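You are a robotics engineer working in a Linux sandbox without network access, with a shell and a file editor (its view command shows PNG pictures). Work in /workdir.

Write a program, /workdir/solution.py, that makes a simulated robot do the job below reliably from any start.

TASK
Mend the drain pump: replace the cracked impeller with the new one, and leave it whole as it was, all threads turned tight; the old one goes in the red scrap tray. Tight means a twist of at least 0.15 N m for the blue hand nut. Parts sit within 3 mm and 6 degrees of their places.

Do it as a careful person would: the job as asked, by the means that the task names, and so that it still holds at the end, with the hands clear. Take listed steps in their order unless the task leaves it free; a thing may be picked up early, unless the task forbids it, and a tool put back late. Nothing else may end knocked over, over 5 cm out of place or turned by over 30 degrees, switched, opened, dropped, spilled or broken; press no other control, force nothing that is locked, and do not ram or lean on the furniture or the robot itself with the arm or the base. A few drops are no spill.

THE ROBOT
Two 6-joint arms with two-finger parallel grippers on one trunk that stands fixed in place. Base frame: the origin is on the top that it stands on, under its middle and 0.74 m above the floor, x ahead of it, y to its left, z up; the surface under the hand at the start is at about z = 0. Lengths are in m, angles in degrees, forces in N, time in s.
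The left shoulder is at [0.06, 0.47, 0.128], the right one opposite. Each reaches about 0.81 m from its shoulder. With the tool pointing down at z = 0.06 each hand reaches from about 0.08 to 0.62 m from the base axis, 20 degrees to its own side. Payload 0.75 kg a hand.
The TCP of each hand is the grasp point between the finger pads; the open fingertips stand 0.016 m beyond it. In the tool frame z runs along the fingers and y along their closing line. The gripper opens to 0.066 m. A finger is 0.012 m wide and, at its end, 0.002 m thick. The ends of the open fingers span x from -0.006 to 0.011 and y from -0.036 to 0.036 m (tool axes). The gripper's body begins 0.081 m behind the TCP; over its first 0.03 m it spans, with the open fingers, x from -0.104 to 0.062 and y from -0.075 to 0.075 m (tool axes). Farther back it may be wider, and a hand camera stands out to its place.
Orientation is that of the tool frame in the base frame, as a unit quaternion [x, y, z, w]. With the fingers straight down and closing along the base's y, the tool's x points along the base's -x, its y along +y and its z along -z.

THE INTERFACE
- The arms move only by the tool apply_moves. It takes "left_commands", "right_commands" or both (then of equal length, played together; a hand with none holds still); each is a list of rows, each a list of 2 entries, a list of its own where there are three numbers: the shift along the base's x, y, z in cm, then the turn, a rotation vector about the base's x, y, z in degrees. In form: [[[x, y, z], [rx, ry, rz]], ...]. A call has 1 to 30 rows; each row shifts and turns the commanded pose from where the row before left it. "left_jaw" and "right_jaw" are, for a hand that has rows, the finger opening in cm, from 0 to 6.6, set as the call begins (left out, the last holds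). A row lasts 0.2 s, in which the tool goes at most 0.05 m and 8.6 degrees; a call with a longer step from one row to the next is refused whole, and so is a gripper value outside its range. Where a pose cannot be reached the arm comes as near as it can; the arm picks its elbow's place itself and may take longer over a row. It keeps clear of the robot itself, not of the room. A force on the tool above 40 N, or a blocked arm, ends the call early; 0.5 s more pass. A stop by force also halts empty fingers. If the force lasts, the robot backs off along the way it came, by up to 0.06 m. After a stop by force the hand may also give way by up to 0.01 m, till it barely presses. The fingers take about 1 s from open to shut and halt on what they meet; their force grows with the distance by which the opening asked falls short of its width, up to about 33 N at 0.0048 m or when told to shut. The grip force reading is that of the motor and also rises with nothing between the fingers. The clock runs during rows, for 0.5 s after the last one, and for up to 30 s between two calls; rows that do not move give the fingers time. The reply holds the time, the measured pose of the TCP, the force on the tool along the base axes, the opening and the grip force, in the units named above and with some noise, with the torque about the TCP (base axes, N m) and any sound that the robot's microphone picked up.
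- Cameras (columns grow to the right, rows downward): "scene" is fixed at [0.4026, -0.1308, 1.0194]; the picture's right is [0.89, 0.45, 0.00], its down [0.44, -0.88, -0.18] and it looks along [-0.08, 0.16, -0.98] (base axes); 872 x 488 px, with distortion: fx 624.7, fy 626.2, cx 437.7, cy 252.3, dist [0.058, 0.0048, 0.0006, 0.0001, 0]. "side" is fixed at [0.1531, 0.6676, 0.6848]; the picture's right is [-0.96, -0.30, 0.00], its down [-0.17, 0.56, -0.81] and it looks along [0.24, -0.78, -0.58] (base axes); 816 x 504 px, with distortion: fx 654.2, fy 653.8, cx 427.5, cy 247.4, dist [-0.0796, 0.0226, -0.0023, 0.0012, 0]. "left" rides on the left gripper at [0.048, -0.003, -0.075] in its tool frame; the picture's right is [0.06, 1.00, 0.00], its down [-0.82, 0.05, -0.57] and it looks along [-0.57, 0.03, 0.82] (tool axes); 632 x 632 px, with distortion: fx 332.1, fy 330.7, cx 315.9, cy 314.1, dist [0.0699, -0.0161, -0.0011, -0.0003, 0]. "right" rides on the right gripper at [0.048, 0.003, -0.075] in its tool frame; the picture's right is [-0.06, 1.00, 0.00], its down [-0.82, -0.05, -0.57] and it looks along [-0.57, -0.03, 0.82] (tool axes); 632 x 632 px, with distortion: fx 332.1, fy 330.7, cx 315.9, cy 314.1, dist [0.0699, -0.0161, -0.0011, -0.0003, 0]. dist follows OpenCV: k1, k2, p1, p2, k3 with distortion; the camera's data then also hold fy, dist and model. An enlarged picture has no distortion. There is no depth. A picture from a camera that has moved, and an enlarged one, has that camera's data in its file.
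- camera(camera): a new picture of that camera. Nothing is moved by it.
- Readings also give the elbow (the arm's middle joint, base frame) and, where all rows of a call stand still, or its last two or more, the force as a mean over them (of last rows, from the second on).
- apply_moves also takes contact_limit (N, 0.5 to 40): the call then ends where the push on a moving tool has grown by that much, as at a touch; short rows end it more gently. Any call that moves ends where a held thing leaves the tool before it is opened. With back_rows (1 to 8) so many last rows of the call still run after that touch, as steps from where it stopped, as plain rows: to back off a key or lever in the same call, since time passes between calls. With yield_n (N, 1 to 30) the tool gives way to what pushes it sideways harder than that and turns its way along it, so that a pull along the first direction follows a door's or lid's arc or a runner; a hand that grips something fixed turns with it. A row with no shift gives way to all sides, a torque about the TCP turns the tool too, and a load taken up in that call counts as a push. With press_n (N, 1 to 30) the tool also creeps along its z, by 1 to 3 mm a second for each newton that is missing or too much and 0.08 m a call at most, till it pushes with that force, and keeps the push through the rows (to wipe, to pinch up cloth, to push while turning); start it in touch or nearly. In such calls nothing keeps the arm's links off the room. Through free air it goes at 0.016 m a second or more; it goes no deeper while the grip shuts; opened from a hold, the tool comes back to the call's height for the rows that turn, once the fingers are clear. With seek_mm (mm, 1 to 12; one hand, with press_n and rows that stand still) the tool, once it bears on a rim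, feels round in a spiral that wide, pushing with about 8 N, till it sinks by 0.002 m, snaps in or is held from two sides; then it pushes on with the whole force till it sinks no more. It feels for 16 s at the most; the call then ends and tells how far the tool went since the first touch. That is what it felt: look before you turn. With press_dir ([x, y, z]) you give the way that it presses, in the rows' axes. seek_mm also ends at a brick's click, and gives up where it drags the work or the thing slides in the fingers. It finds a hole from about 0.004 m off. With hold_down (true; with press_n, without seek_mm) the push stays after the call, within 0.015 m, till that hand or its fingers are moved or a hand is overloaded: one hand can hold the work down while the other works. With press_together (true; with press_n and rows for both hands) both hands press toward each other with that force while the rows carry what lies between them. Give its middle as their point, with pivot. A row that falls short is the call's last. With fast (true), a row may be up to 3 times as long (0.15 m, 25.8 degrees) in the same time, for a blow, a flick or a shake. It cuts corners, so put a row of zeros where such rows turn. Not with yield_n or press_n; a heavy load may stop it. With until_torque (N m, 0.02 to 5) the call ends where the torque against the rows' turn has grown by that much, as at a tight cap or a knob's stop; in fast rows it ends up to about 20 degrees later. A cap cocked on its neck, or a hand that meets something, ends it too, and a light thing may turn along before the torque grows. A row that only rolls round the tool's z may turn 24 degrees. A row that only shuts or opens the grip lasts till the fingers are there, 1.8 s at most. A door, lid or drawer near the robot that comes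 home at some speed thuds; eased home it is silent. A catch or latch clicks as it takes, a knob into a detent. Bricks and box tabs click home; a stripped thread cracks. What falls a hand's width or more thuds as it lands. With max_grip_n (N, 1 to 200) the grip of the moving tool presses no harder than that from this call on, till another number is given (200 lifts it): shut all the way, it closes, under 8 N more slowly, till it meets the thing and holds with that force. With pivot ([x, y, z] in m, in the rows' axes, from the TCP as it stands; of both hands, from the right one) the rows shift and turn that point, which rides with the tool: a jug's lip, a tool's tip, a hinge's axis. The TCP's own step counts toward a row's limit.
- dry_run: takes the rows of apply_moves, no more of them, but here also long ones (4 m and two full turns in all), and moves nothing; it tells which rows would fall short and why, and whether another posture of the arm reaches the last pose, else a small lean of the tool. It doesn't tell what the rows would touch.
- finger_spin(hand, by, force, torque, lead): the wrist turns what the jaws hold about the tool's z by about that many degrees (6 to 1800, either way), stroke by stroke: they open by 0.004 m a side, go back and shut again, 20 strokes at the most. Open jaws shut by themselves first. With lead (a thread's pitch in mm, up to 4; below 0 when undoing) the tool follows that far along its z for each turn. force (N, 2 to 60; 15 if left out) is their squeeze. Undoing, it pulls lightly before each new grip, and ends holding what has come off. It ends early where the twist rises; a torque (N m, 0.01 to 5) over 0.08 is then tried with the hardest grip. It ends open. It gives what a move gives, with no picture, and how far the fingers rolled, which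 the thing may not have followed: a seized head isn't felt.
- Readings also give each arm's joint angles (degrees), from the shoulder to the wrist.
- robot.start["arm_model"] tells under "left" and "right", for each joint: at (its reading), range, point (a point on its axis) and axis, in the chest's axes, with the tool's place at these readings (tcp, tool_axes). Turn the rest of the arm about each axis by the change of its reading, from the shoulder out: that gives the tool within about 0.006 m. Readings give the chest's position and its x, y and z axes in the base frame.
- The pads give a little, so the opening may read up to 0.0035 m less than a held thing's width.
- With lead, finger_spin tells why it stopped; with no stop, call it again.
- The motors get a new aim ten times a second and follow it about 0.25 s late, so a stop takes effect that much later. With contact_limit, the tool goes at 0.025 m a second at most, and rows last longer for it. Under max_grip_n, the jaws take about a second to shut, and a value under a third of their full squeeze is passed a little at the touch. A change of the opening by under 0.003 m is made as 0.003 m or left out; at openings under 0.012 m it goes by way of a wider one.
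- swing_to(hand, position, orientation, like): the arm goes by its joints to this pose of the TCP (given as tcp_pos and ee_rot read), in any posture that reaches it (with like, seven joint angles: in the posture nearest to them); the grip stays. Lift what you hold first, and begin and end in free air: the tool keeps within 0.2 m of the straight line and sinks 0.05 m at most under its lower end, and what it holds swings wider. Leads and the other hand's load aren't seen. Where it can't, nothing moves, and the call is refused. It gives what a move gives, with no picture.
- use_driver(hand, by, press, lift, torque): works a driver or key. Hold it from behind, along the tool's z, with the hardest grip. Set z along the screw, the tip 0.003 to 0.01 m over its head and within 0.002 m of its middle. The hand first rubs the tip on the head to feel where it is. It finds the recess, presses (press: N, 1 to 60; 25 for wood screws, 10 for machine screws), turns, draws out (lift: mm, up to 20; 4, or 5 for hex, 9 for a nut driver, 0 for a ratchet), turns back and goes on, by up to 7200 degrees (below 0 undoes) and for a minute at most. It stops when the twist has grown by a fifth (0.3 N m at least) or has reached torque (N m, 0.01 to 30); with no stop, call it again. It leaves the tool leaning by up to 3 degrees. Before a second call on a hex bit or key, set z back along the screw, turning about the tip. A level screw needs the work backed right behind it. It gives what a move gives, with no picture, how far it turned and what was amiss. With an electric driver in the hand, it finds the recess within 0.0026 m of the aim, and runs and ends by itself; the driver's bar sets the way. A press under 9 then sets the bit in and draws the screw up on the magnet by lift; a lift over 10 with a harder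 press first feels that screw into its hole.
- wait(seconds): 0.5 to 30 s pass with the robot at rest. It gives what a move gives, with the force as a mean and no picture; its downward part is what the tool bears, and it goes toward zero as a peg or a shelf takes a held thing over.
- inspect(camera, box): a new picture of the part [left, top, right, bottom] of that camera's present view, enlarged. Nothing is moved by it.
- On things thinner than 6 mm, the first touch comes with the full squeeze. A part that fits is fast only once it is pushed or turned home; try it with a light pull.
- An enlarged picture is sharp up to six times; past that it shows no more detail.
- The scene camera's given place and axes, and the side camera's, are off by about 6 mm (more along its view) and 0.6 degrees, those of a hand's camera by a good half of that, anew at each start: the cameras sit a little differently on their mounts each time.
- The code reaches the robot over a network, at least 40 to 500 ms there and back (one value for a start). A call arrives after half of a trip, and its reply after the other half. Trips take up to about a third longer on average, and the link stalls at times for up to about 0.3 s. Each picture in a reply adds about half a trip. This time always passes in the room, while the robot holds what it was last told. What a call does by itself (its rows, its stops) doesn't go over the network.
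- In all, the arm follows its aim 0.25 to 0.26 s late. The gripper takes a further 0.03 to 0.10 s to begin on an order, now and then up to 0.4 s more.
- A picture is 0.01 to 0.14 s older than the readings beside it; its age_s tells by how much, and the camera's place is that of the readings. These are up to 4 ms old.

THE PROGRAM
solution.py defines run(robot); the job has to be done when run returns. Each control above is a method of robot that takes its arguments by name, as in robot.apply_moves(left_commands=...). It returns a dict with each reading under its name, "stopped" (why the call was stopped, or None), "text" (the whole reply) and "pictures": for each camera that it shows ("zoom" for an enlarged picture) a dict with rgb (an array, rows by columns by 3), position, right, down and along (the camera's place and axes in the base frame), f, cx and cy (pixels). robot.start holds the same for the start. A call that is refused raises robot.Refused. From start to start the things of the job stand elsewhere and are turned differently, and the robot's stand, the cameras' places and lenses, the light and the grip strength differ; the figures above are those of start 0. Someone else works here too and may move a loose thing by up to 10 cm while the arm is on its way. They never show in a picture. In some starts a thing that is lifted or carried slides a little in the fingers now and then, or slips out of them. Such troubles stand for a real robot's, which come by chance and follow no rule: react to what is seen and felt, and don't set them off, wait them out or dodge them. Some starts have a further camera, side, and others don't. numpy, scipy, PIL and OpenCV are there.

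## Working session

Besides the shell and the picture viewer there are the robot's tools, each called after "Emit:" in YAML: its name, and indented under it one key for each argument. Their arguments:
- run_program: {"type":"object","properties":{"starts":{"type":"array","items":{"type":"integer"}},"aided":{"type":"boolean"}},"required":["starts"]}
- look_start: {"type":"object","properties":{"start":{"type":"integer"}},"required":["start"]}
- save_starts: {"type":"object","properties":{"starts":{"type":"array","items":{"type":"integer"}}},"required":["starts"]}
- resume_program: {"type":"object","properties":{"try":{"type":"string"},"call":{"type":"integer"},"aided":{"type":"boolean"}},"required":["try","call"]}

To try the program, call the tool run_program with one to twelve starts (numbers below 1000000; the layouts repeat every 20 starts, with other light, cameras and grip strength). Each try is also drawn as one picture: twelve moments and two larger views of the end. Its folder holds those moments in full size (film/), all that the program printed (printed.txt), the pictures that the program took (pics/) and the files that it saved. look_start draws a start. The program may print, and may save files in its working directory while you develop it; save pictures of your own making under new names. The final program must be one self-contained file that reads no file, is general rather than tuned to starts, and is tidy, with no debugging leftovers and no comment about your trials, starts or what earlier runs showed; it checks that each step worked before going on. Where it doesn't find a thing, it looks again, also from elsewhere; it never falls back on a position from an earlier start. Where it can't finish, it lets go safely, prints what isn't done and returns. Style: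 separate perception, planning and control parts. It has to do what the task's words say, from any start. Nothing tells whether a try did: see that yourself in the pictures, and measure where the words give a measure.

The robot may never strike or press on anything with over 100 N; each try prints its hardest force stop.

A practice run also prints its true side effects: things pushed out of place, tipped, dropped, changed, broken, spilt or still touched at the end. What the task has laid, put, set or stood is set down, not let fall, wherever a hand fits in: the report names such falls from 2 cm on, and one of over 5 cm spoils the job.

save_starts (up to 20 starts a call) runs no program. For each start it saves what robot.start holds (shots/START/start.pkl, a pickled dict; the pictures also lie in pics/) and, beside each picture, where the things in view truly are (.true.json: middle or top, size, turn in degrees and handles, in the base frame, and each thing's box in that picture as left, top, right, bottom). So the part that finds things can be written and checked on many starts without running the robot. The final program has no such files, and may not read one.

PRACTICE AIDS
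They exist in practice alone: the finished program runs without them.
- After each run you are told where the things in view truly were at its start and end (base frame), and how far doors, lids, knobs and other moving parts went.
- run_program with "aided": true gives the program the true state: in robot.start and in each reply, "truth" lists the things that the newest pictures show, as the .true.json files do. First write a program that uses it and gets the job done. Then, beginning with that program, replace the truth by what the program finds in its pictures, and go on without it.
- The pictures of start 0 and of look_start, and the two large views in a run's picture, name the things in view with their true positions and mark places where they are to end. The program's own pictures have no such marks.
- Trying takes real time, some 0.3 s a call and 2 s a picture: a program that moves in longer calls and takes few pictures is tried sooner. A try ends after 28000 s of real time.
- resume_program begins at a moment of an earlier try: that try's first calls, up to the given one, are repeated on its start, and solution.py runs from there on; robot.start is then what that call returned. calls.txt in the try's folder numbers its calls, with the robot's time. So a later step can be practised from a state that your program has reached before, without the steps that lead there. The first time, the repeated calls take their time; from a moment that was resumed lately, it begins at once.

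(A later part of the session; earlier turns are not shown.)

View /workdir/v/scenes0.png

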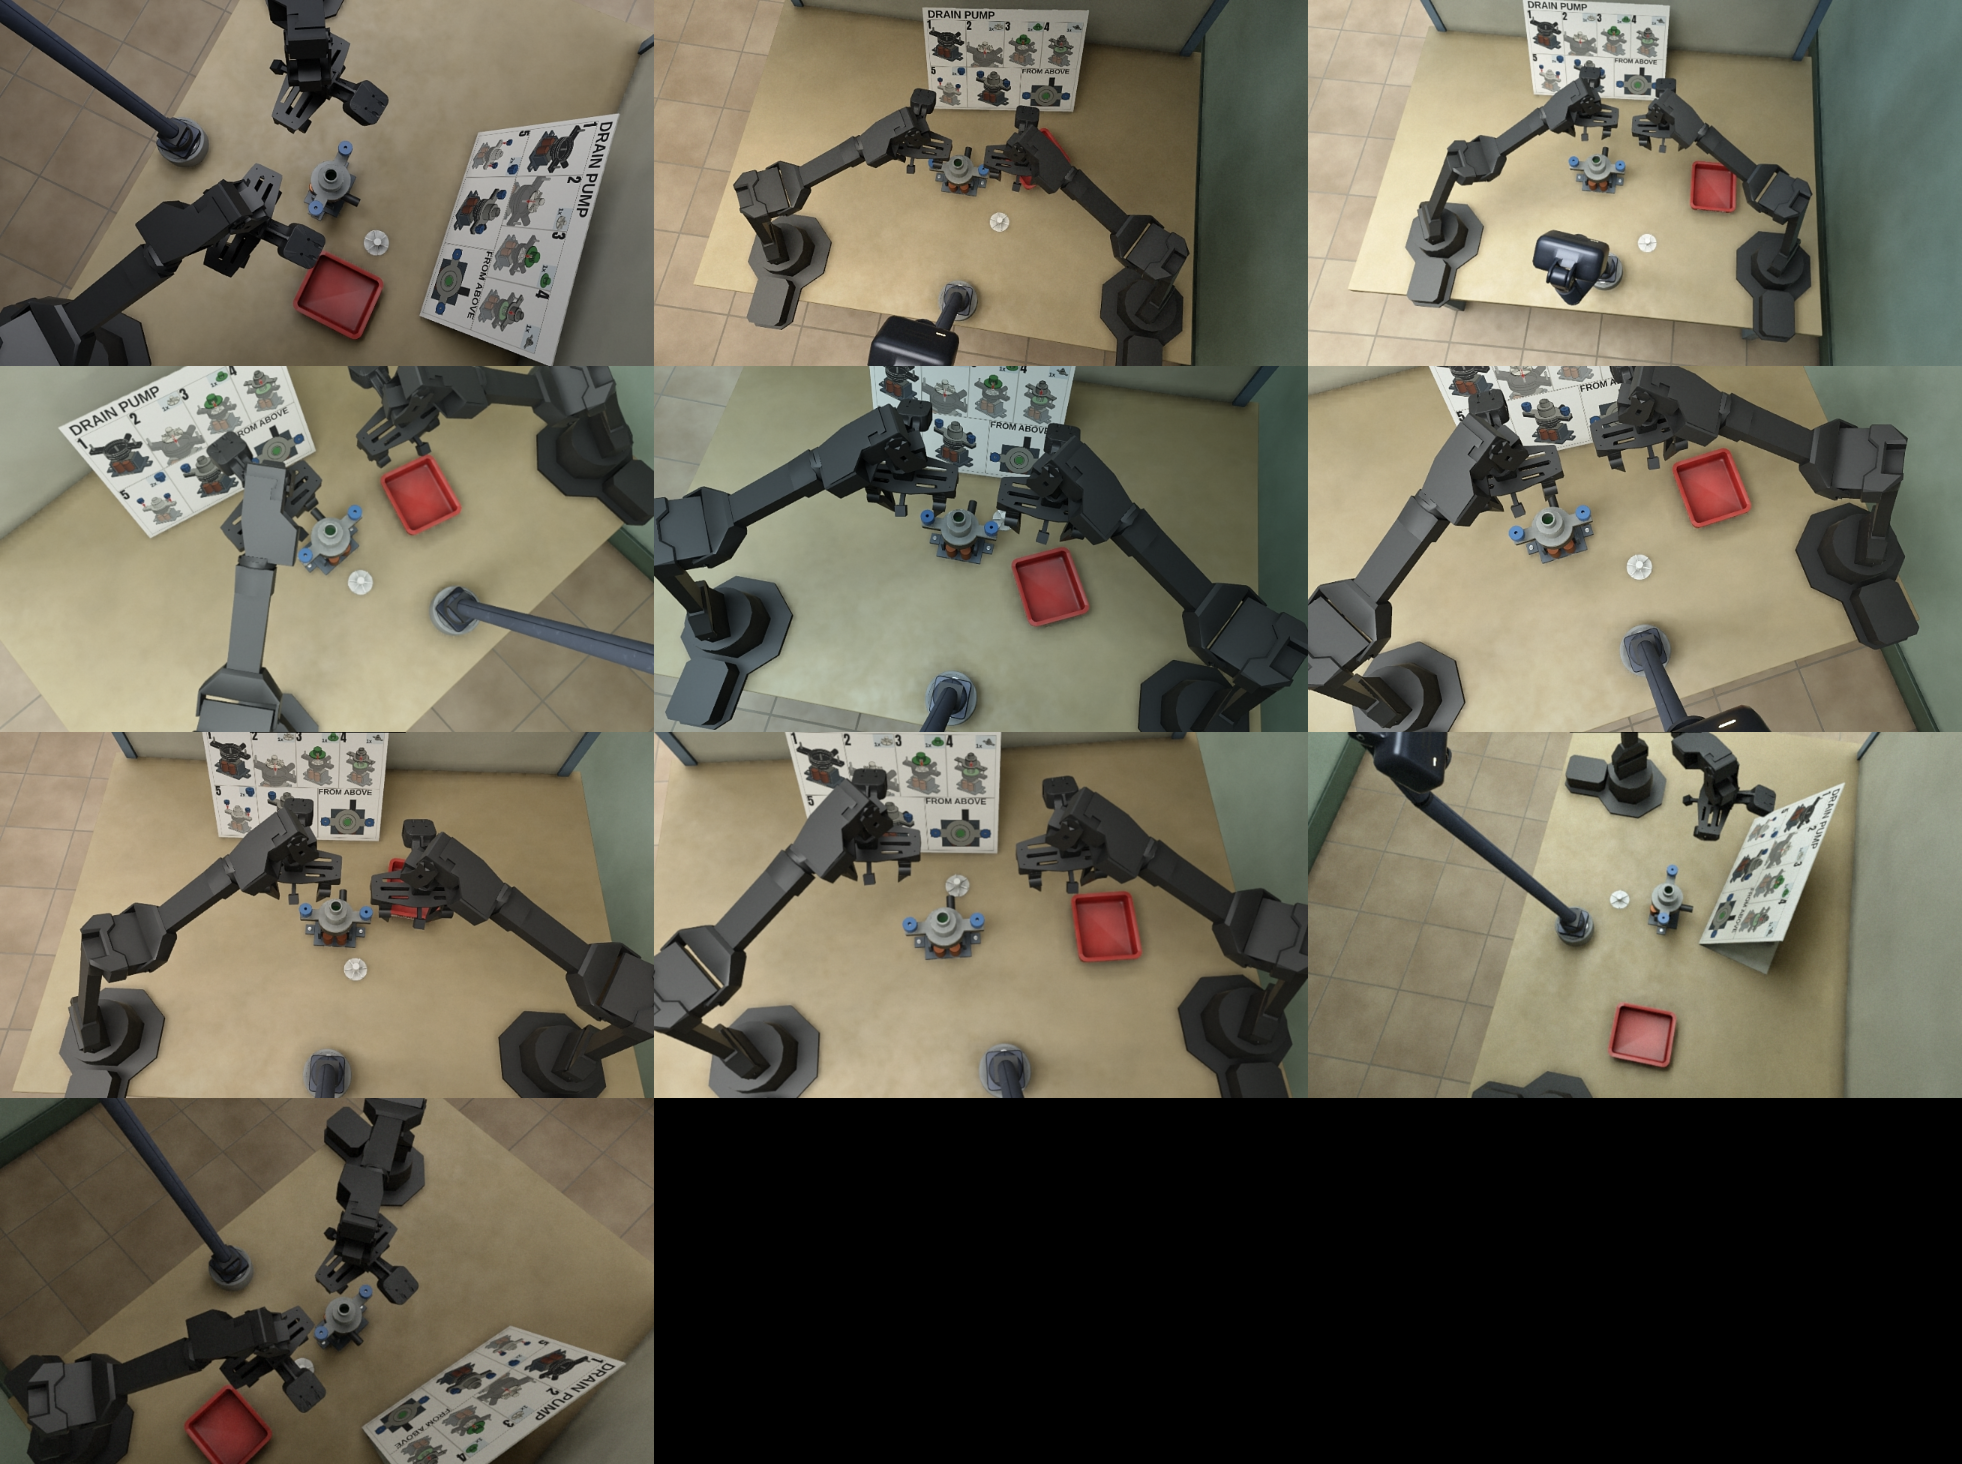

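View /workdir/v/scenes1.png

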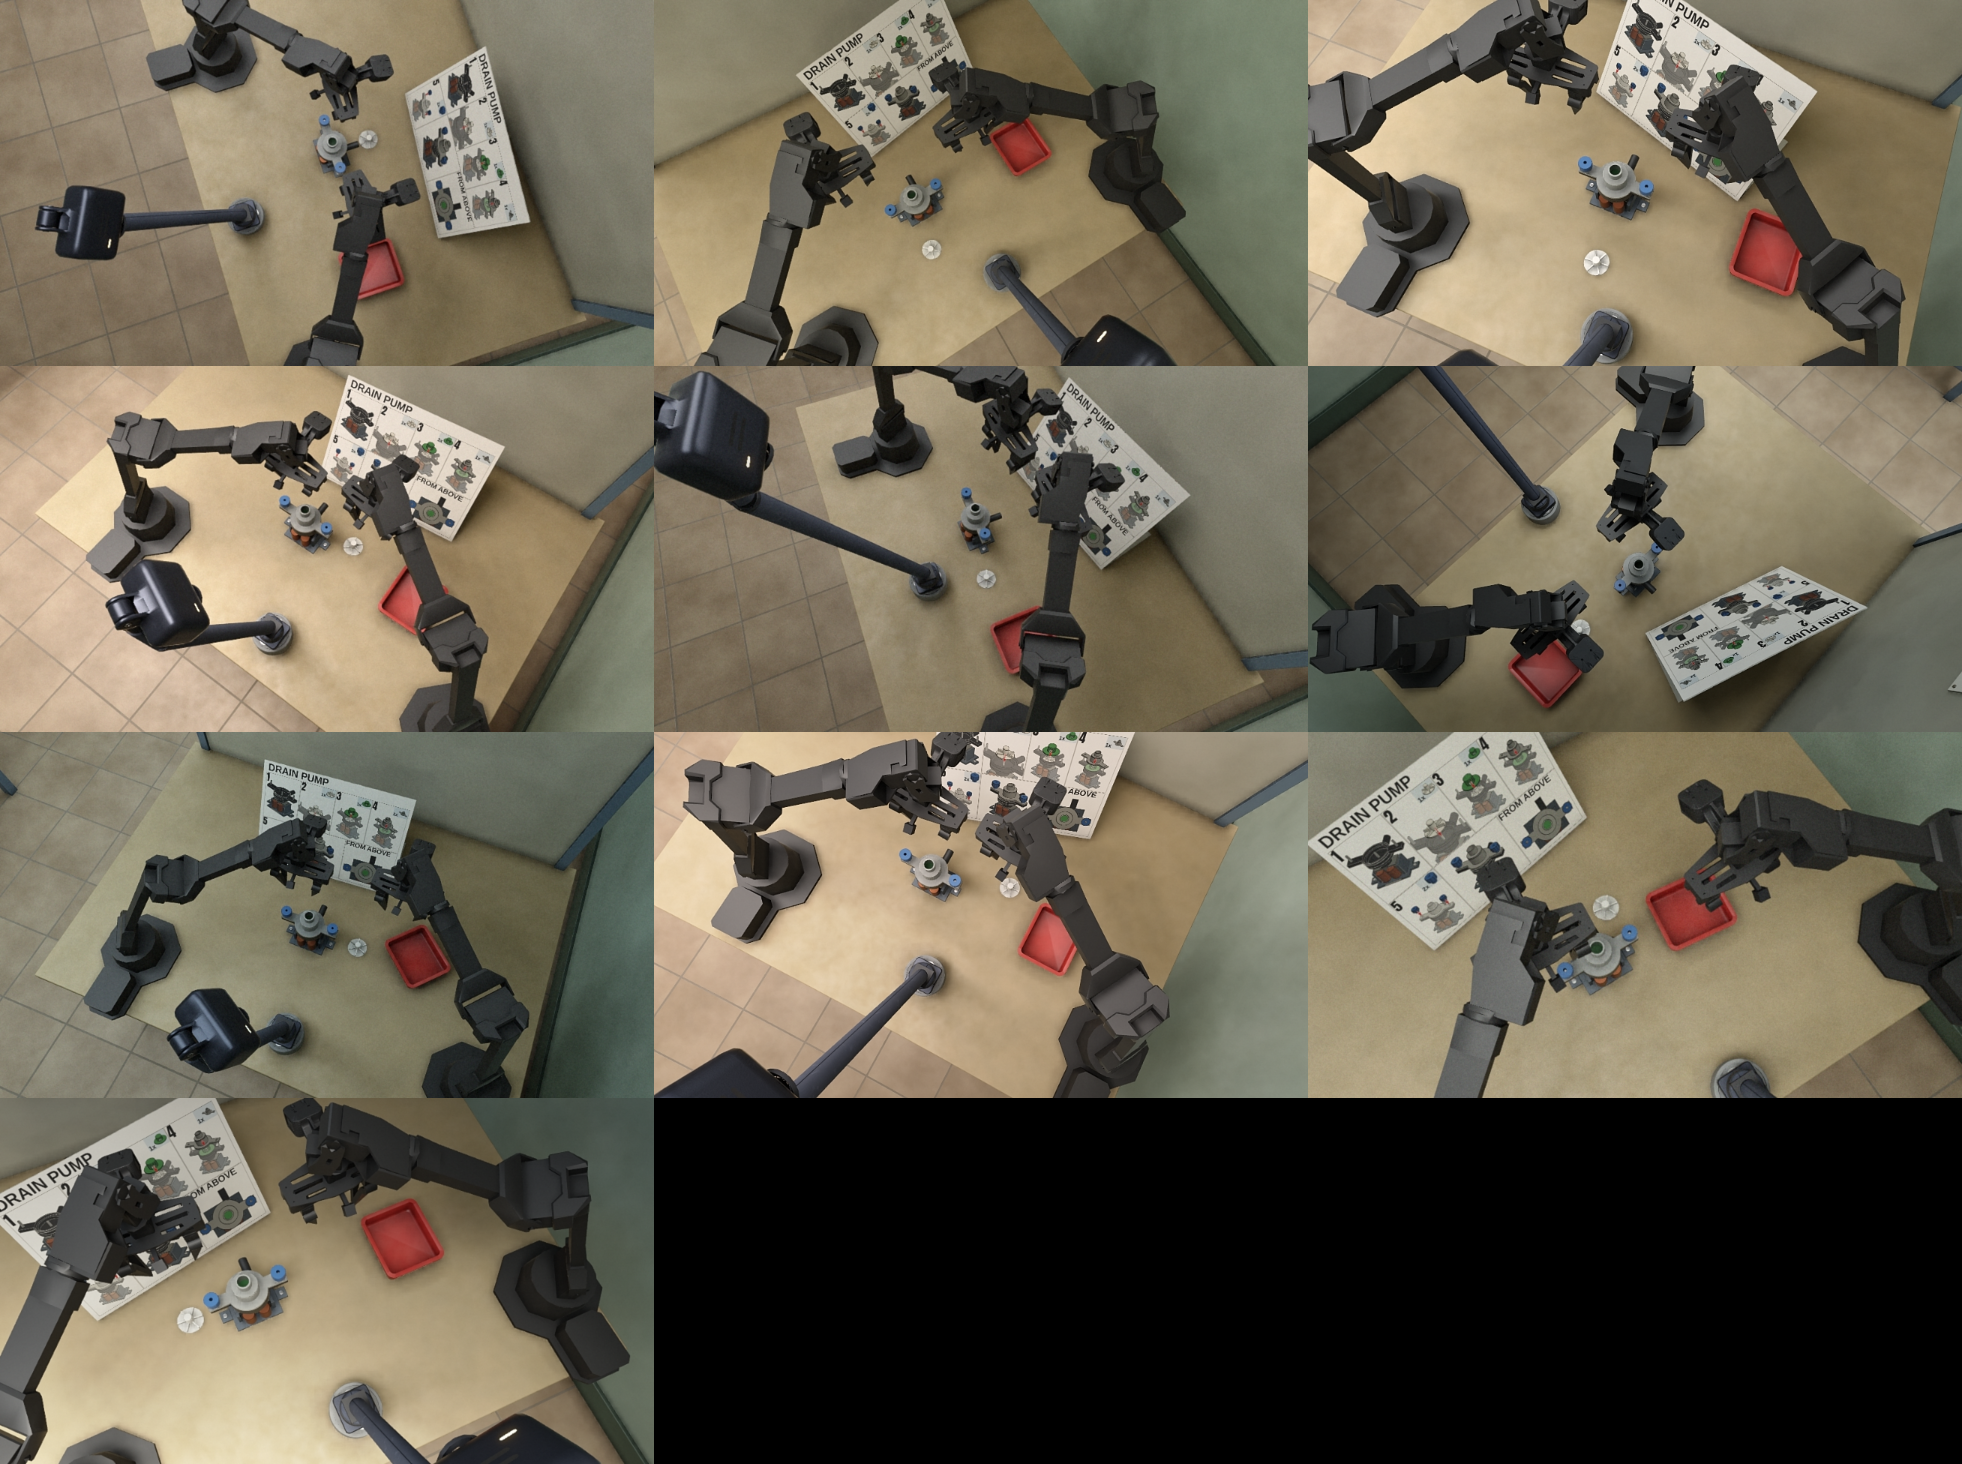

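```bash
cd /workdir; cat > solution.py <<'EOF'
import numpy as np
def run(robot):
    print(robot.start.get('truth'))
    for cam,box in [('left',[180,360,330,500]),('left',[300,360,480,490]),('left',[150,470,330,630]),('left',[310,460,510,630]),
                    ('left',[140,150,360,340]),('right',[400,130,632,340]),('side',[320,250,490,420]),('scene',[400,180,530,350])]:
        r=robot.inspect(camera=cam,box=box)
        p=r['pictures']['zoom']
        print({k:(v if k!='rgb' else v.shape) for k,v in p.items()}, r['time'] if 'time' in r else None, list(r.keys()))
    print(r['text'])
EOF
```

```text
(no output)
```

Emit:
run_program:
  starts: [0]
  aided: true

```text
start 0: the program ran to its end; ended at 4 s after 8 calls; force stops 0; side effects: none; picture: runs/002_start0/film.png
truly, at the start (base frame, m): new impeller middle [0.47, -0.011, 0.014], turned -56.0 degrees; fluff sieve middle [0.33, 0.05, 0.103], turned -90.0 degrees; pump cover middle [0.33, 0.05, 0.121], turned -90.0 degrees; blue hand nut middle [0.33, 0.116, 0.113], turned -90.0 degrees; blue hand nut middle [0.33, -0.016, 0.113], turned -90.0 degrees; red scrap tray top [0.441, -0.142, 0.003], turned -90.0 degrees; red scrap tray middle [0.441, -0.142, 0.018], turned -90.0 degrees
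truly, at the end (base frame, m): new impeller middle [0.47, -0.011, 0.014], turned -56.0 degrees; fluff sieve middle [0.33, 0.05, 0.103], turned -90.0 degrees; pump cover middle [0.33, 0.05, 0.121], turned -90.0 degrees; blue hand nut middle [0.33, 0.116, 0.113], turned -90.0 degrees; blue hand nut middle [0.33, -0.016, 0.113], turned -90.0 degrees; red scrap tray top [0.441, -0.142, 0.003], turned -90.0 degrees; red scrap tray middle [0.441, -0.142, 0.018], turned -90.0 degrees
]
{'position': array([0.2198, 0.1094, 0.373 ]), 'right': array([-0.0595,  0.9981,  0.0145]), 'down': array([0.8203, 0.0407, 0.5705]), 'along': array([ 0.5689,  0.0458, -0.8212]), 'f': 1183.0, 'cx': 56.6, 'cy': -74.6, 'age_s': 0.034, 'rgb': (632, 632, 3)} None ['stopped', 'text', '3.56 times; it has an f, cx and cy of its own', 'truth', 'pictures']
{'position': array([0.2198, 0.1094, 0.373 ]), 'right': array([-0.0595,  0.9981,  0.0144]), 'down': array([0.8203, 0.0408, 0.5706]), 'along': array([ 0.5689,  0.0457, -0.8212]), 'f': 1196.6, 'cx': 581.5, 'cy': -475.0, 'age_s': 0.018, 'rgb': (632, 632, 3)} None ['stopped', 'text', '3.60 times; it has an f, cx and cy of its own', 'truth', 'pictures']
{'position': array([0.2198, 0.1094, 0.3731]), 'right': array([-0.0596,  0.9981,  0.0143]), 'down': array([0.8203, 0.0408, 0.5706]), 'along': array([ 0.5689,  0.0457, -0.8212]), 'f': 1080.1, 'cx': 18.8, 'cy': -367.2, 'age_s': 0.016, 'rgb': (632, 632, 3)} None ['stopped', 'text', '3.25 times; it has an f, cx and cy of its own', 'truth', 'pictures']
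{'position': array([0.2199, 0.1094, 0.3731]), 'right': array([-0.0596,  0.9981,  0.0142]), 'down': array([0.8203, 0.0409, 0.5706]), 'along': array([ 0.569 ,  0.0456, -0.8212]), 'f': 967.9, 'cx': 503.4, 'cy': 513.9, 'age_s': 0.046, 'rgb': (632, 632, 3)} None ['stopped', 'text', '2.91 times; it has an f, cx and cy of its own', 'truth', 'pictures']
{'position': array([ 0.2231, -0.102 ,  0.3736]), 'right': array([ 0.059 ,  0.9982, -0.0102]), 'down': array([ 0.8198, -0.0425,  0.571 ]), 'along': array([ 0.5695, -0.0421, -0.8209]), 'f': 954.0, 'cx': -236.1, 'cy': 537.8, 'age_s': 0.02, 'rgb': (632, 632, 3)} None ['stopped', 'text', '2.87 times; it has an f, cx and cy of its own', 'truth', 'pictures']
{'position': array([0.1531, 0.6676, 0.6848]), 'right': array([-0.9552, -0.296 ,  0.    ]), 'down': array([-0.1729,  0.5577, -0.8118]), 'along': array([ 0.2403, -0.7755, -0.5839]), 'f': 1917.4, 'cx': 474.9, 'cy': -7.8, 'age_s': 0.052, 'rgb': (504, 816, 3)} None ['stopped', 'text', '2.93 times; it has an f, cx and cy of its own', 'truth', 'pictures']
{'position': array([ 0.4026, -0.1308,  1.0194]), 'right': array([0.8934, 0.4492, 0.    ]), 'down': array([ 0.4416, -0.8783, -0.1831]), 'along': array([-0.0822,  0.1636, -0.9831]), 'f': 1798.0, 'cx': 357.6, 'cy': 207.2, 'age_s': 0.082, 'rgb': (487, 872, 3)} None ['stopped', 'text', '2.88 times; it has an f, cx and cy of its own', 'truth', 'pictures']
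2.88 times; it has an f, cx and cy of its own
```

```bash
cd /workdir; ls runs/002_start0 runs/002_start0/pics; cat runs/002_start0/calls.txt; head -c 2500 runs/002_start0/printed.txt; python3 -c "
import cv2,glob,numpy as np
fs=sorted(glob.glob('runs/002_start0/pics/*zoom*.png'))
print(fs)
ims=[cv2.imread(f) for f in fs]
a=[cv2.rotate(i,cv2.ROTATE_180) for i in ims[:4]]
cv2.imwrite('v/card.png',np.vstack([np.hstack([a[3],a[2]]),np.hstack([a[1],a[0]])]))
cv2.imwrite('v/pump.png',np.vstack([np.hstack(ims[4:6]),np.hstack([cv2.resize(ims[6][:,156:660],(632,632)),cv2.resize(ims[7][:,192:679],(632,632))])]))
"
```

```text
runs/002_start0:
calls.txt
film
film.png
pics
printed.txt
solution.py

runs/002_start0/pics:
000_left.json
000_left.png
000_right.json
000_right.png
000_scene.json
000_scene.png
000_side.json
000_side.png
001_zoom.json
001_zoom.png
002_zoom.json
002_zoom.png
003_zoom.json
003_zoom.png
004_zoom.json
004_zoom.png
005_zoom.json
005_zoom.png
006_zoom.json
006_zoom.png
007_zoom.json
007_zoom.png
008_zoom.json
008_zoom.png
1 0.2 s inspect
2 0.8 s inspect
3 1.3 s inspect
4 1.9 s inspect
5 2.4 s inspect
6 2.9 s inspect
7 3.4 s inspect
8 4.0 s inspect
[{'name': 'new impeller', 'centre': [0.47, -0.011, 0.014], 'size': [0.054, 0.051, 0.027], 'yaw': -56.0, 'tilt': 0, 'foot_top_z': [0.0, 0.027]}, {'name': 'fluff sieve', 'centre': [0.33, 0.05, 0.103], 'size': [0.072, 0.072, 0.03], 'yaw': -90.0, 'tilt': 0, 'foot_top_z': [0.088, 0.118]}, {'name': 'pump cover', 'centre': [0.33, 0.05, 0.121], 'size': [0.158, 0.08, 0.054], 'yaw': -90.0, 'tilt': 0, 'foot_top_z': [0.094, 0.148]}, {'name': 'blue hand nut', 'centre': [0.33, 0.116, 0.113], 'size': [0.028, 0.027, 0.026], 'yaw': -90.0, 'tilt': 0, 'foot_top_z': [0.1, 0.126]}, {'name': 'blue hand nut', 'centre': [0.33, -0.016, 0.113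], 'size': [0.028, 0.027, 0.026], 'yaw': -90.0, 'tilt': 0, 'foot_top_z': [0.1, 0.126]}, {'name': 'red scrap tray', 'top': [0.441, -0.142, 0.003], 'size': [0.11, 0.13], 'yaw': -90.0}, {'name': 'red scrap tray', 'centre': [0.441, -0.142, 0.018], 'size': [0.12, 0.14, 0.035], 'yaw': -90.0, 'tilt': 0, 'foot_top_z': [0.0, 0.035]}]
{'position': array([0.2199, 0.1092, 0.3729]), 'right': array([-0.0595,  0.9982,  0.0131]), 'down': array([0.8199, 0.0415, 0.5711]), 'along': array([ 0.5695,  0.0447, -0.8208]), 'f': 1414.3, 'cx': 571.8, 'cy': -171.7, 'age_s': 0.017, 'rgb': (632, 632, 3)} None ['stopped', 'text', '4.26 times; it has an f, cx and cy of its own', 'truth', 'pictures']
{'position': array([0.2198, 0.1094, 0.373 ]), 'right': array([-0.0595,  0.9981,  0.0145]), 'down': array([0.8203, 0.0407, 0.5705]), 'along': array([ 0.5689,  0.0458, -0.8212]), 'f': 1183.0, 'cx': 56.6, 'cy': -74.6, 'age_s': 0.034, 'rgb': (632, 632, 3)} None ['stopped', 'text', '3.56 times; it has an f, cx and cy of its own', 'truth', 'pictures']
{'position': array([0.2198, 0.1094, 0.373 ]), 'right': array([-0.0595,  0.9981,  0.0144]), 'down': array([0.8203, 0.0408, 0.5706]), 'along': array([ 0.5689,  0.0457, -0.8212]), 'f': 1196.6, 'cx': 581.5, 'cy': -475.0, 'age_s': 0.018, 'rgb': (632, 632, 3)} None ['stopped', 'text', '3.60 times; it has an f, cx and cy of its own', 'truth', 'pictures']
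{'position': array([0.2198, 0.1094, 0.3731]), 'right': array([-0.0596,  0.9981,  0.0143]), 'down': array([0.8203, 0.0408, 0.5706]), 'along': array([ 0.5689,  0.0457, -0.8212]), 'f': 1080.1, 'cx': 18.8, 'cy': -367.2, 'age_s': 0.016, 'rgb': (632, 632, 3)} None ['stopped', 'text', '3.25 times; it has an f, cx and cy of its own', 'truth', 'pictures']
{'position': array([0.2199, 0.1094, 0.3731]), 'right': array([-0.0596,  0.9981,  0.0142]), 'down': array([0.8203, 0.0409, 0.5706]), 'along': array([ 0.5['runs/002_start0/pics/001_zoom.png', 'runs/002_start0/pics/002_zoom.png', 'runs/002_start0/pics/003_zoom.png', 'runs/002_start0/pics/004_zoom.png', 'runs/002_start0/pics/005_zoom.png', 'runs/002_start0/pics/006_zoom.png', 'runs/002_start0/pics/007_zoom.png', 'runs/002_start0/pics/008_zoom.png']
```

View /workdir/v/card.png

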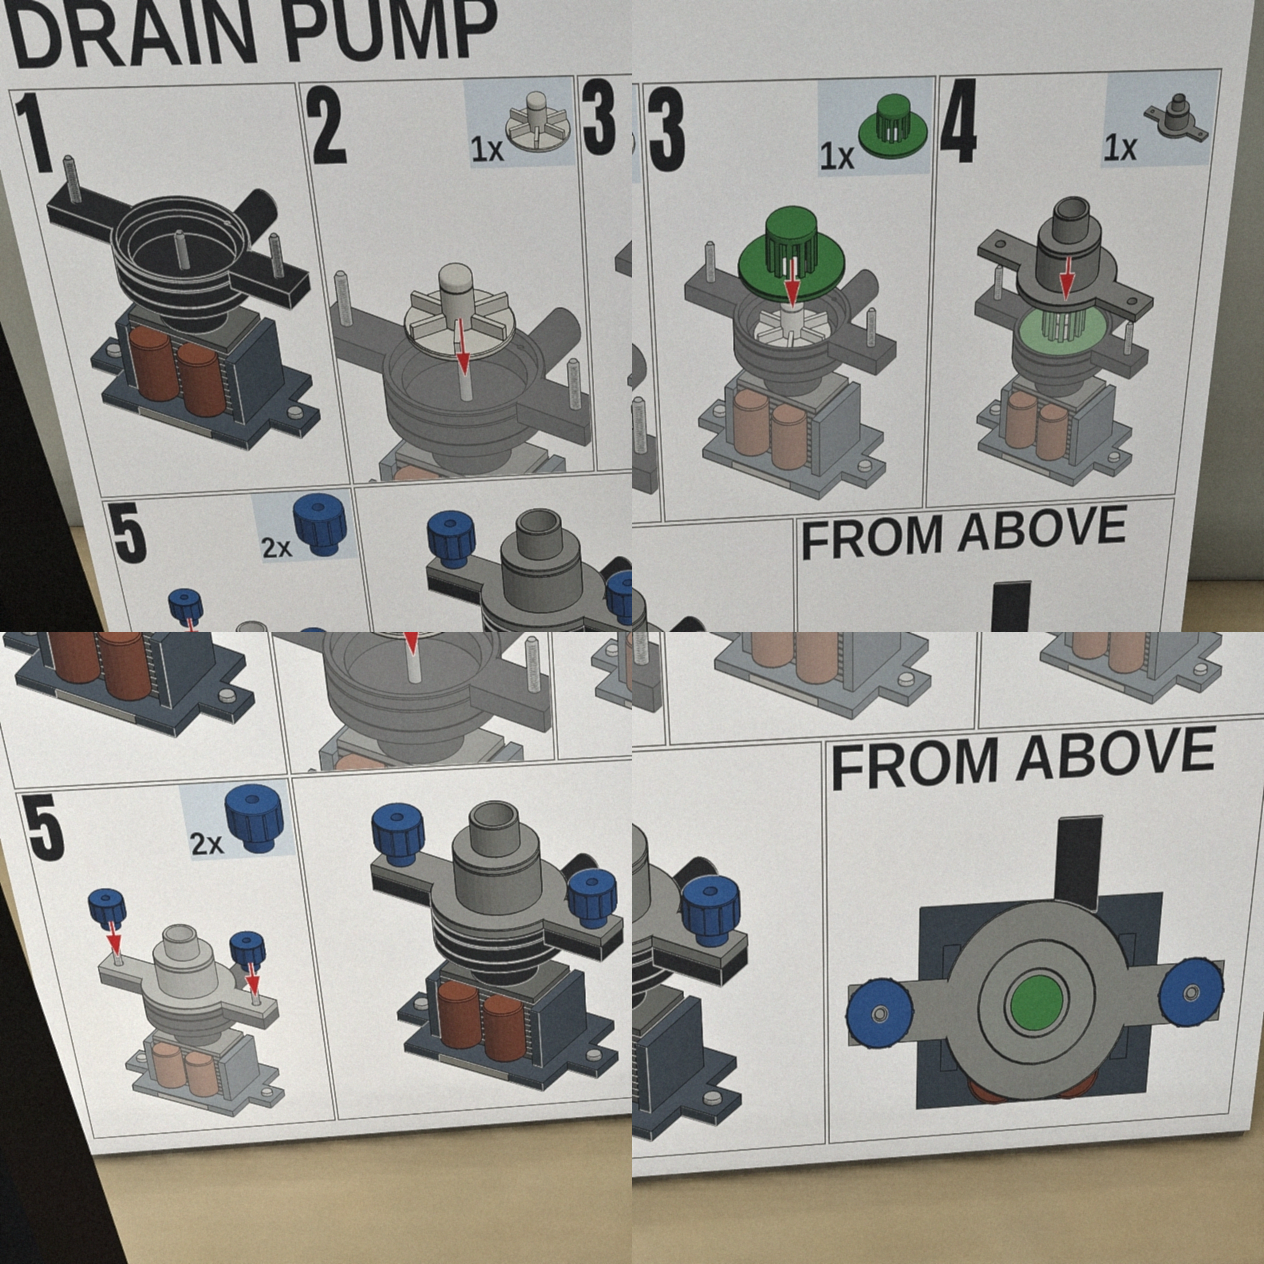

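View /workdir/v/pump.png

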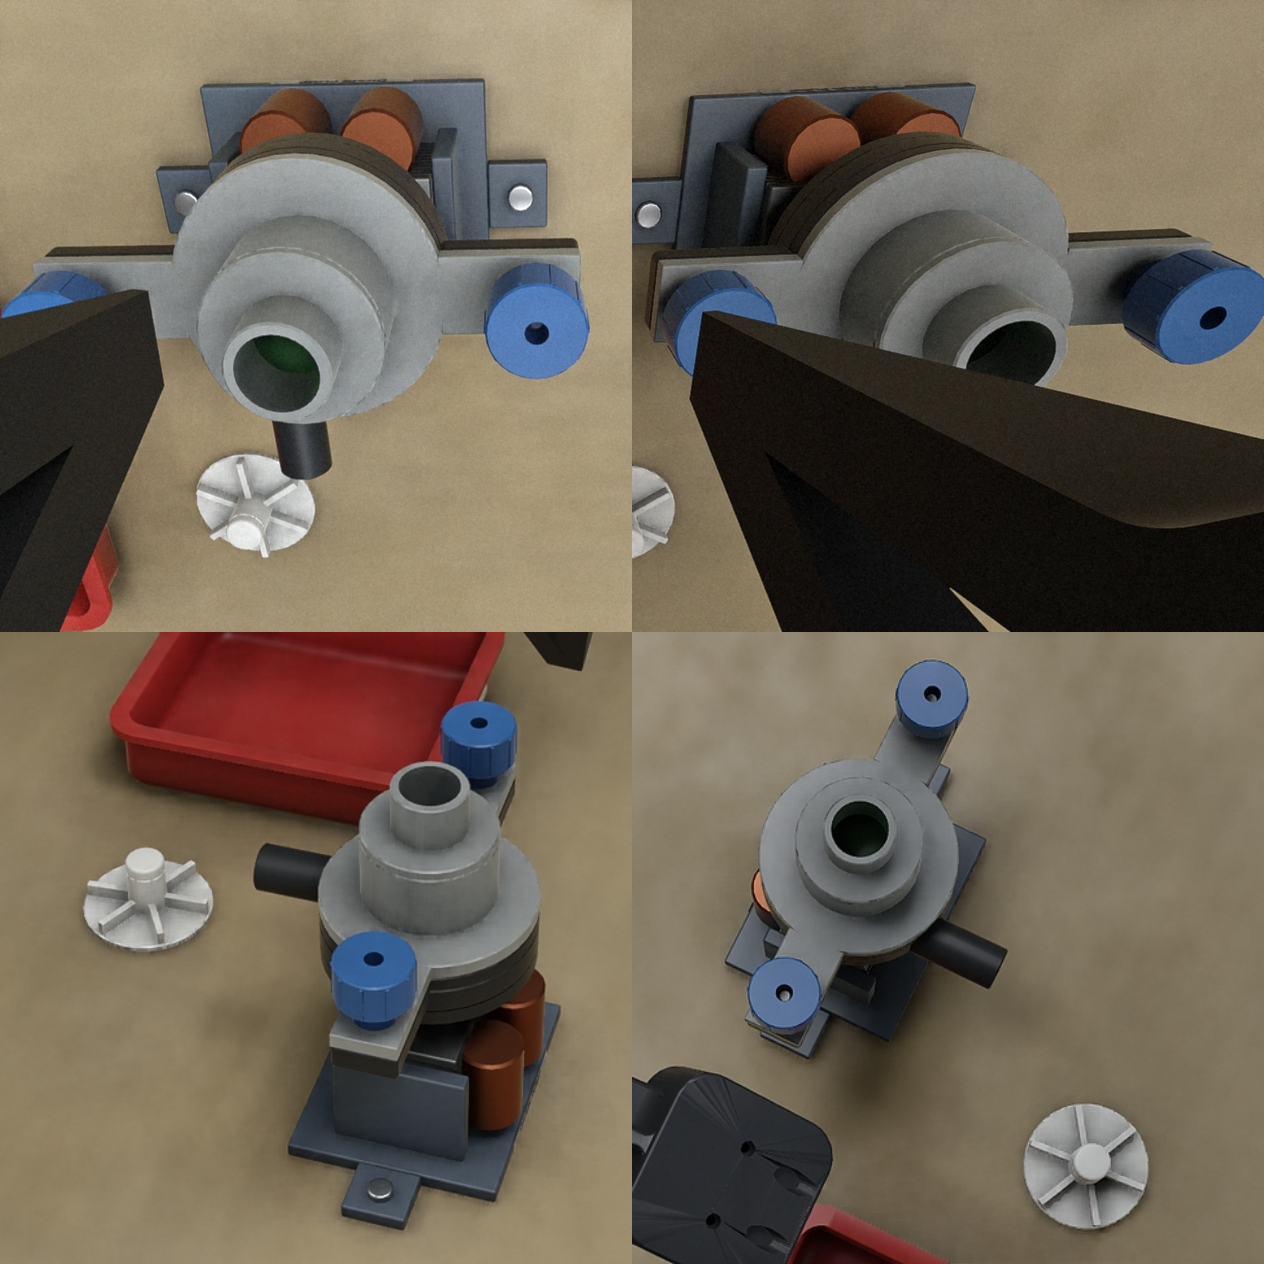

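```bash
cd /workdir; cat > solution.py <<'EOF'
import numpy as np, time, os, sys
from scipy.spatial.transform import Rotation as Rot
def run(robot):
    print(os.getcwd(), sys.version)
    def mv(rows,**k):
        t=time.time()
        r=robot.apply_moves(left_commands=rows,**k)
        print(np.sum([x[0] for x in rows],0),len(rows),'t',r['time'],'pos',r['left_tcp_pos'],'rv',np.round((Rot.from_quat(r['left_ee_rot'])*Rot.from_quat([0,1,0,0]).inv()).as_rotvec(degrees=True),2),'F',r['left_contact_force'],r['left_joint angles'],list(r['pictures']),round(time.time()-t,2))
        return r
    Z=[0,0,0]
    r=mv([[Z,Z]]); print(r['text'])
    mv([[Z,Z]]*5)
    mv([[[0,0,-2],Z]]*4)
    mv([[Z,Z]]*5)
    mv([[Z,Z]]*5)
    for ax in range(3):
        for s in (1,1,1,1,1,1,-1,-1,-1,-1,-1,-1,-1,-1):
            d=[0,0,0]; d[ax]=0.1*s
            mv([[d,Z]])
    print(robot.dry_run(left_commands=[[[10,-30,0],Z]]))
EOF
```

```text
(no output)
```

Emit:
run_program:
  starts: [0]

```text
start 0: the program ran to its end; ended at 54 s after 48 calls; force stops 0; side effects: none; picture: runs/003_start0/film.png
truly, at the start (base frame, m): new impeller middle [0.47, -0.011, 0.014], turned -56.0 degrees; fluff sieve middle [0.33, 0.05, 0.103], turned -90.0 degrees; pump cover middle [0.33, 0.05, 0.121], turned -90.0 degrees; blue hand nut middle [0.33, 0.116, 0.113], turned -90.0 degrees; blue hand nut middle [0.33, -0.016, 0.113], turned -90.0 degrees; red scrap tray top [0.441, -0.142, 0.003], turned -90.0 degrees; red scrap tray middle [0.441, -0.142, 0.018], turned -90.0 degrees
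truly, at the end (base frame, m): new impeller middle [0.47, -0.011, 0.014], turned -56.0 degrees; fluff sieve middle [0.33, 0.05, 0.103], turned -90.0 degrees; pump cover middle [0.33, 0.05, 0.121], turned -90.0 degrees; blue hand nut middle [0.33, 0.116, 0.113], turned -90.0 degrees; blue hand nut middle [0.33, -0.016, 0.113], turned -90.0 degrees; red scrap tray top [0.441, -0.142, 0.003], turned -90.0 degrees; red scrap tray middle [0.441, -0.142, 0.018], turned -90.0 degrees; leaflet middle [0.687, 0.11, 0.133], turned -84.0 degrees
.1  0. ] 1 t 38.5 pos [0.2648, 0.1152, 0.2154] rv [1.26 0.57 0.  ] F [-2.3, 4.7, -3.4] [60.0, 10.7, 0.0, 78.6, 0.0, 92.0, 60.0] [] 0.58
[0.  0.  0.1] 1 t 39.6 pos [0.265, 0.1149, 0.2168] rv [1.15 0.57 0.  ] F [-2.9, 6.3, -4.5] [60.0, 10.7, 0.0, 78.4, 0.0, 92.2, 60.0] [] 1.1
[0.  0.  0.1] 1 t 40.7 pos [0.2648, 0.1144, 0.2188] rv [1.03 0.57 0.  ] F [-1.9, 5.7, -3.9] [60.0, 10.7, 0.0, 78.0, 0.0, 92.5, 60.0] [] 0.59
[0.  0.  0.1] 1 t 41.8 pos [0.2649, 0.1142, 0.2191] rv [1.03 0.46 0.  ] F [-2.9, 5.1, -3.3] [60.0, 10.7, 0.0, 77.9, 0.0, 92.5, 60.0] [] 0.58
[0.  0.  0.1] 1 t 42.8 pos [0.2651, 0.114, 0.2215] rv [0.92 0.46 0.  ] F [-2.6, 5.3, -4.7] [60.1, 10.7, 0.0, 77.4, 0.0, 92.9, 60.0] [] 0.54
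[0.  0.  0.1] 1 t 43.9 pos [0.265, 0.114, 0.2219] rv [0.92 0.46 0.  ] F [-2.3, 4.5, -4.2] [60.1, 10.8, 0.0, 77.3, 0.0, 93.0, 60.0] [] 0.58
[0.  0.  0.1] 1 t 45.1 pos [0.265, 0.1141, 0.2233] rv [0.8  0.34 0.  ] F [-2.8, 5.8, -3.8] [60.1, 10.8, 0.0, 77.1, 0.0, 93.1, 60.0] [] 0.86
[ 0.   0.  -0.1] 1 t 46.2 pos [0.2651, 0.1139, 0.2236] rv [0.8  0.34 0.  ] F [-2.0, 3.4, -2.4] [60.1, 10.8, 0.0, 77.0, 0.0, 93.2, 60.0] [] 0.57
[ 0.   0.  -0.1] 1 t 47.3 pos [0.2651, 0.1138, 0.2237] rv [0.8  0.34 0.  ] F [-0.7, 2.5, -0.7] [60.1, 10.8, 0.0, 77.0, 0.0, 93.2, 60.0] [] 0.61
[ 0.   0.  -0.1] 1 t 48.4 pos [0.2654, 0.113, 0.224] rv [0.69 0.34 0.  ] F [-0.2, 0.1, 0.7] [60.1, 10.8, 0.0, 76.9, 0.0, 93.0, 60.0] [] 0.6
[ 0.   0.  -0.1] 1 t 49.5 pos [0.2654, 0.1129, 0.2238] rv [ 0.69  0.34 -0.11] F [0.0, 0.5, 1.3] [60.1, 10.8, 0.0, 77.0, 0.0, 93.0, 60.0] [] 0.59
[ 0.   0.  -0.1] 1 t 50.5 pos [0.2657, 0.1125, 0.2231] rv [ 0.46  0.23 -0.11] F [2.2, -2.0, 3.7] [60.1, 10.8, 0.0, 77.0, 0.0, 92.8, 60.0] [] 0.91
[ 0.   0.  -0.1] 1 t 51.6 pos [0.2656, 0.1126, 0.2213] rv [ 0.57  0.34 -0.11] F [2.5, -3.1, 2.7] [60.1, 10.8, 0.0, 77.4, 0.0, 92.5, 60.0] [] 0.56
[ 0.   0.  -0.1] 1 t 52.7 pos [0.2657, 0.1123, 0.221] rv [ 0.46  0.23 -0.11] F [1.8, -2.4, 3.3] [60.1, 10.8, 0.0, 77.4, 0.0, 92.4, 60.0] [] 0.55
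[ 0.   0.  -0.1] 1 t 53.9 pos [0.2657, 0.1118, 0.2203] rv [ 0.46  0.23 -0.11] F [1.2, -1.8, 2.7] [60.1, 10.8, 0.0, 77.6, 0.0, 92.1, 60.0] [] 0.63
{'stopped': None, 'text': 'left hand would fall short: row 1 (row 1: the arm would meet the other arm; short by 0.21 m and 0.0 degrees; no clear posture reaches the last pose from here)', 'left hand would fall short': 'row 1 (row 1: the arm would meet the other arm; short by 0.21 m and 0.0 degrees; no clear posture reaches the last pose from here)', 'pictures': {}}
```

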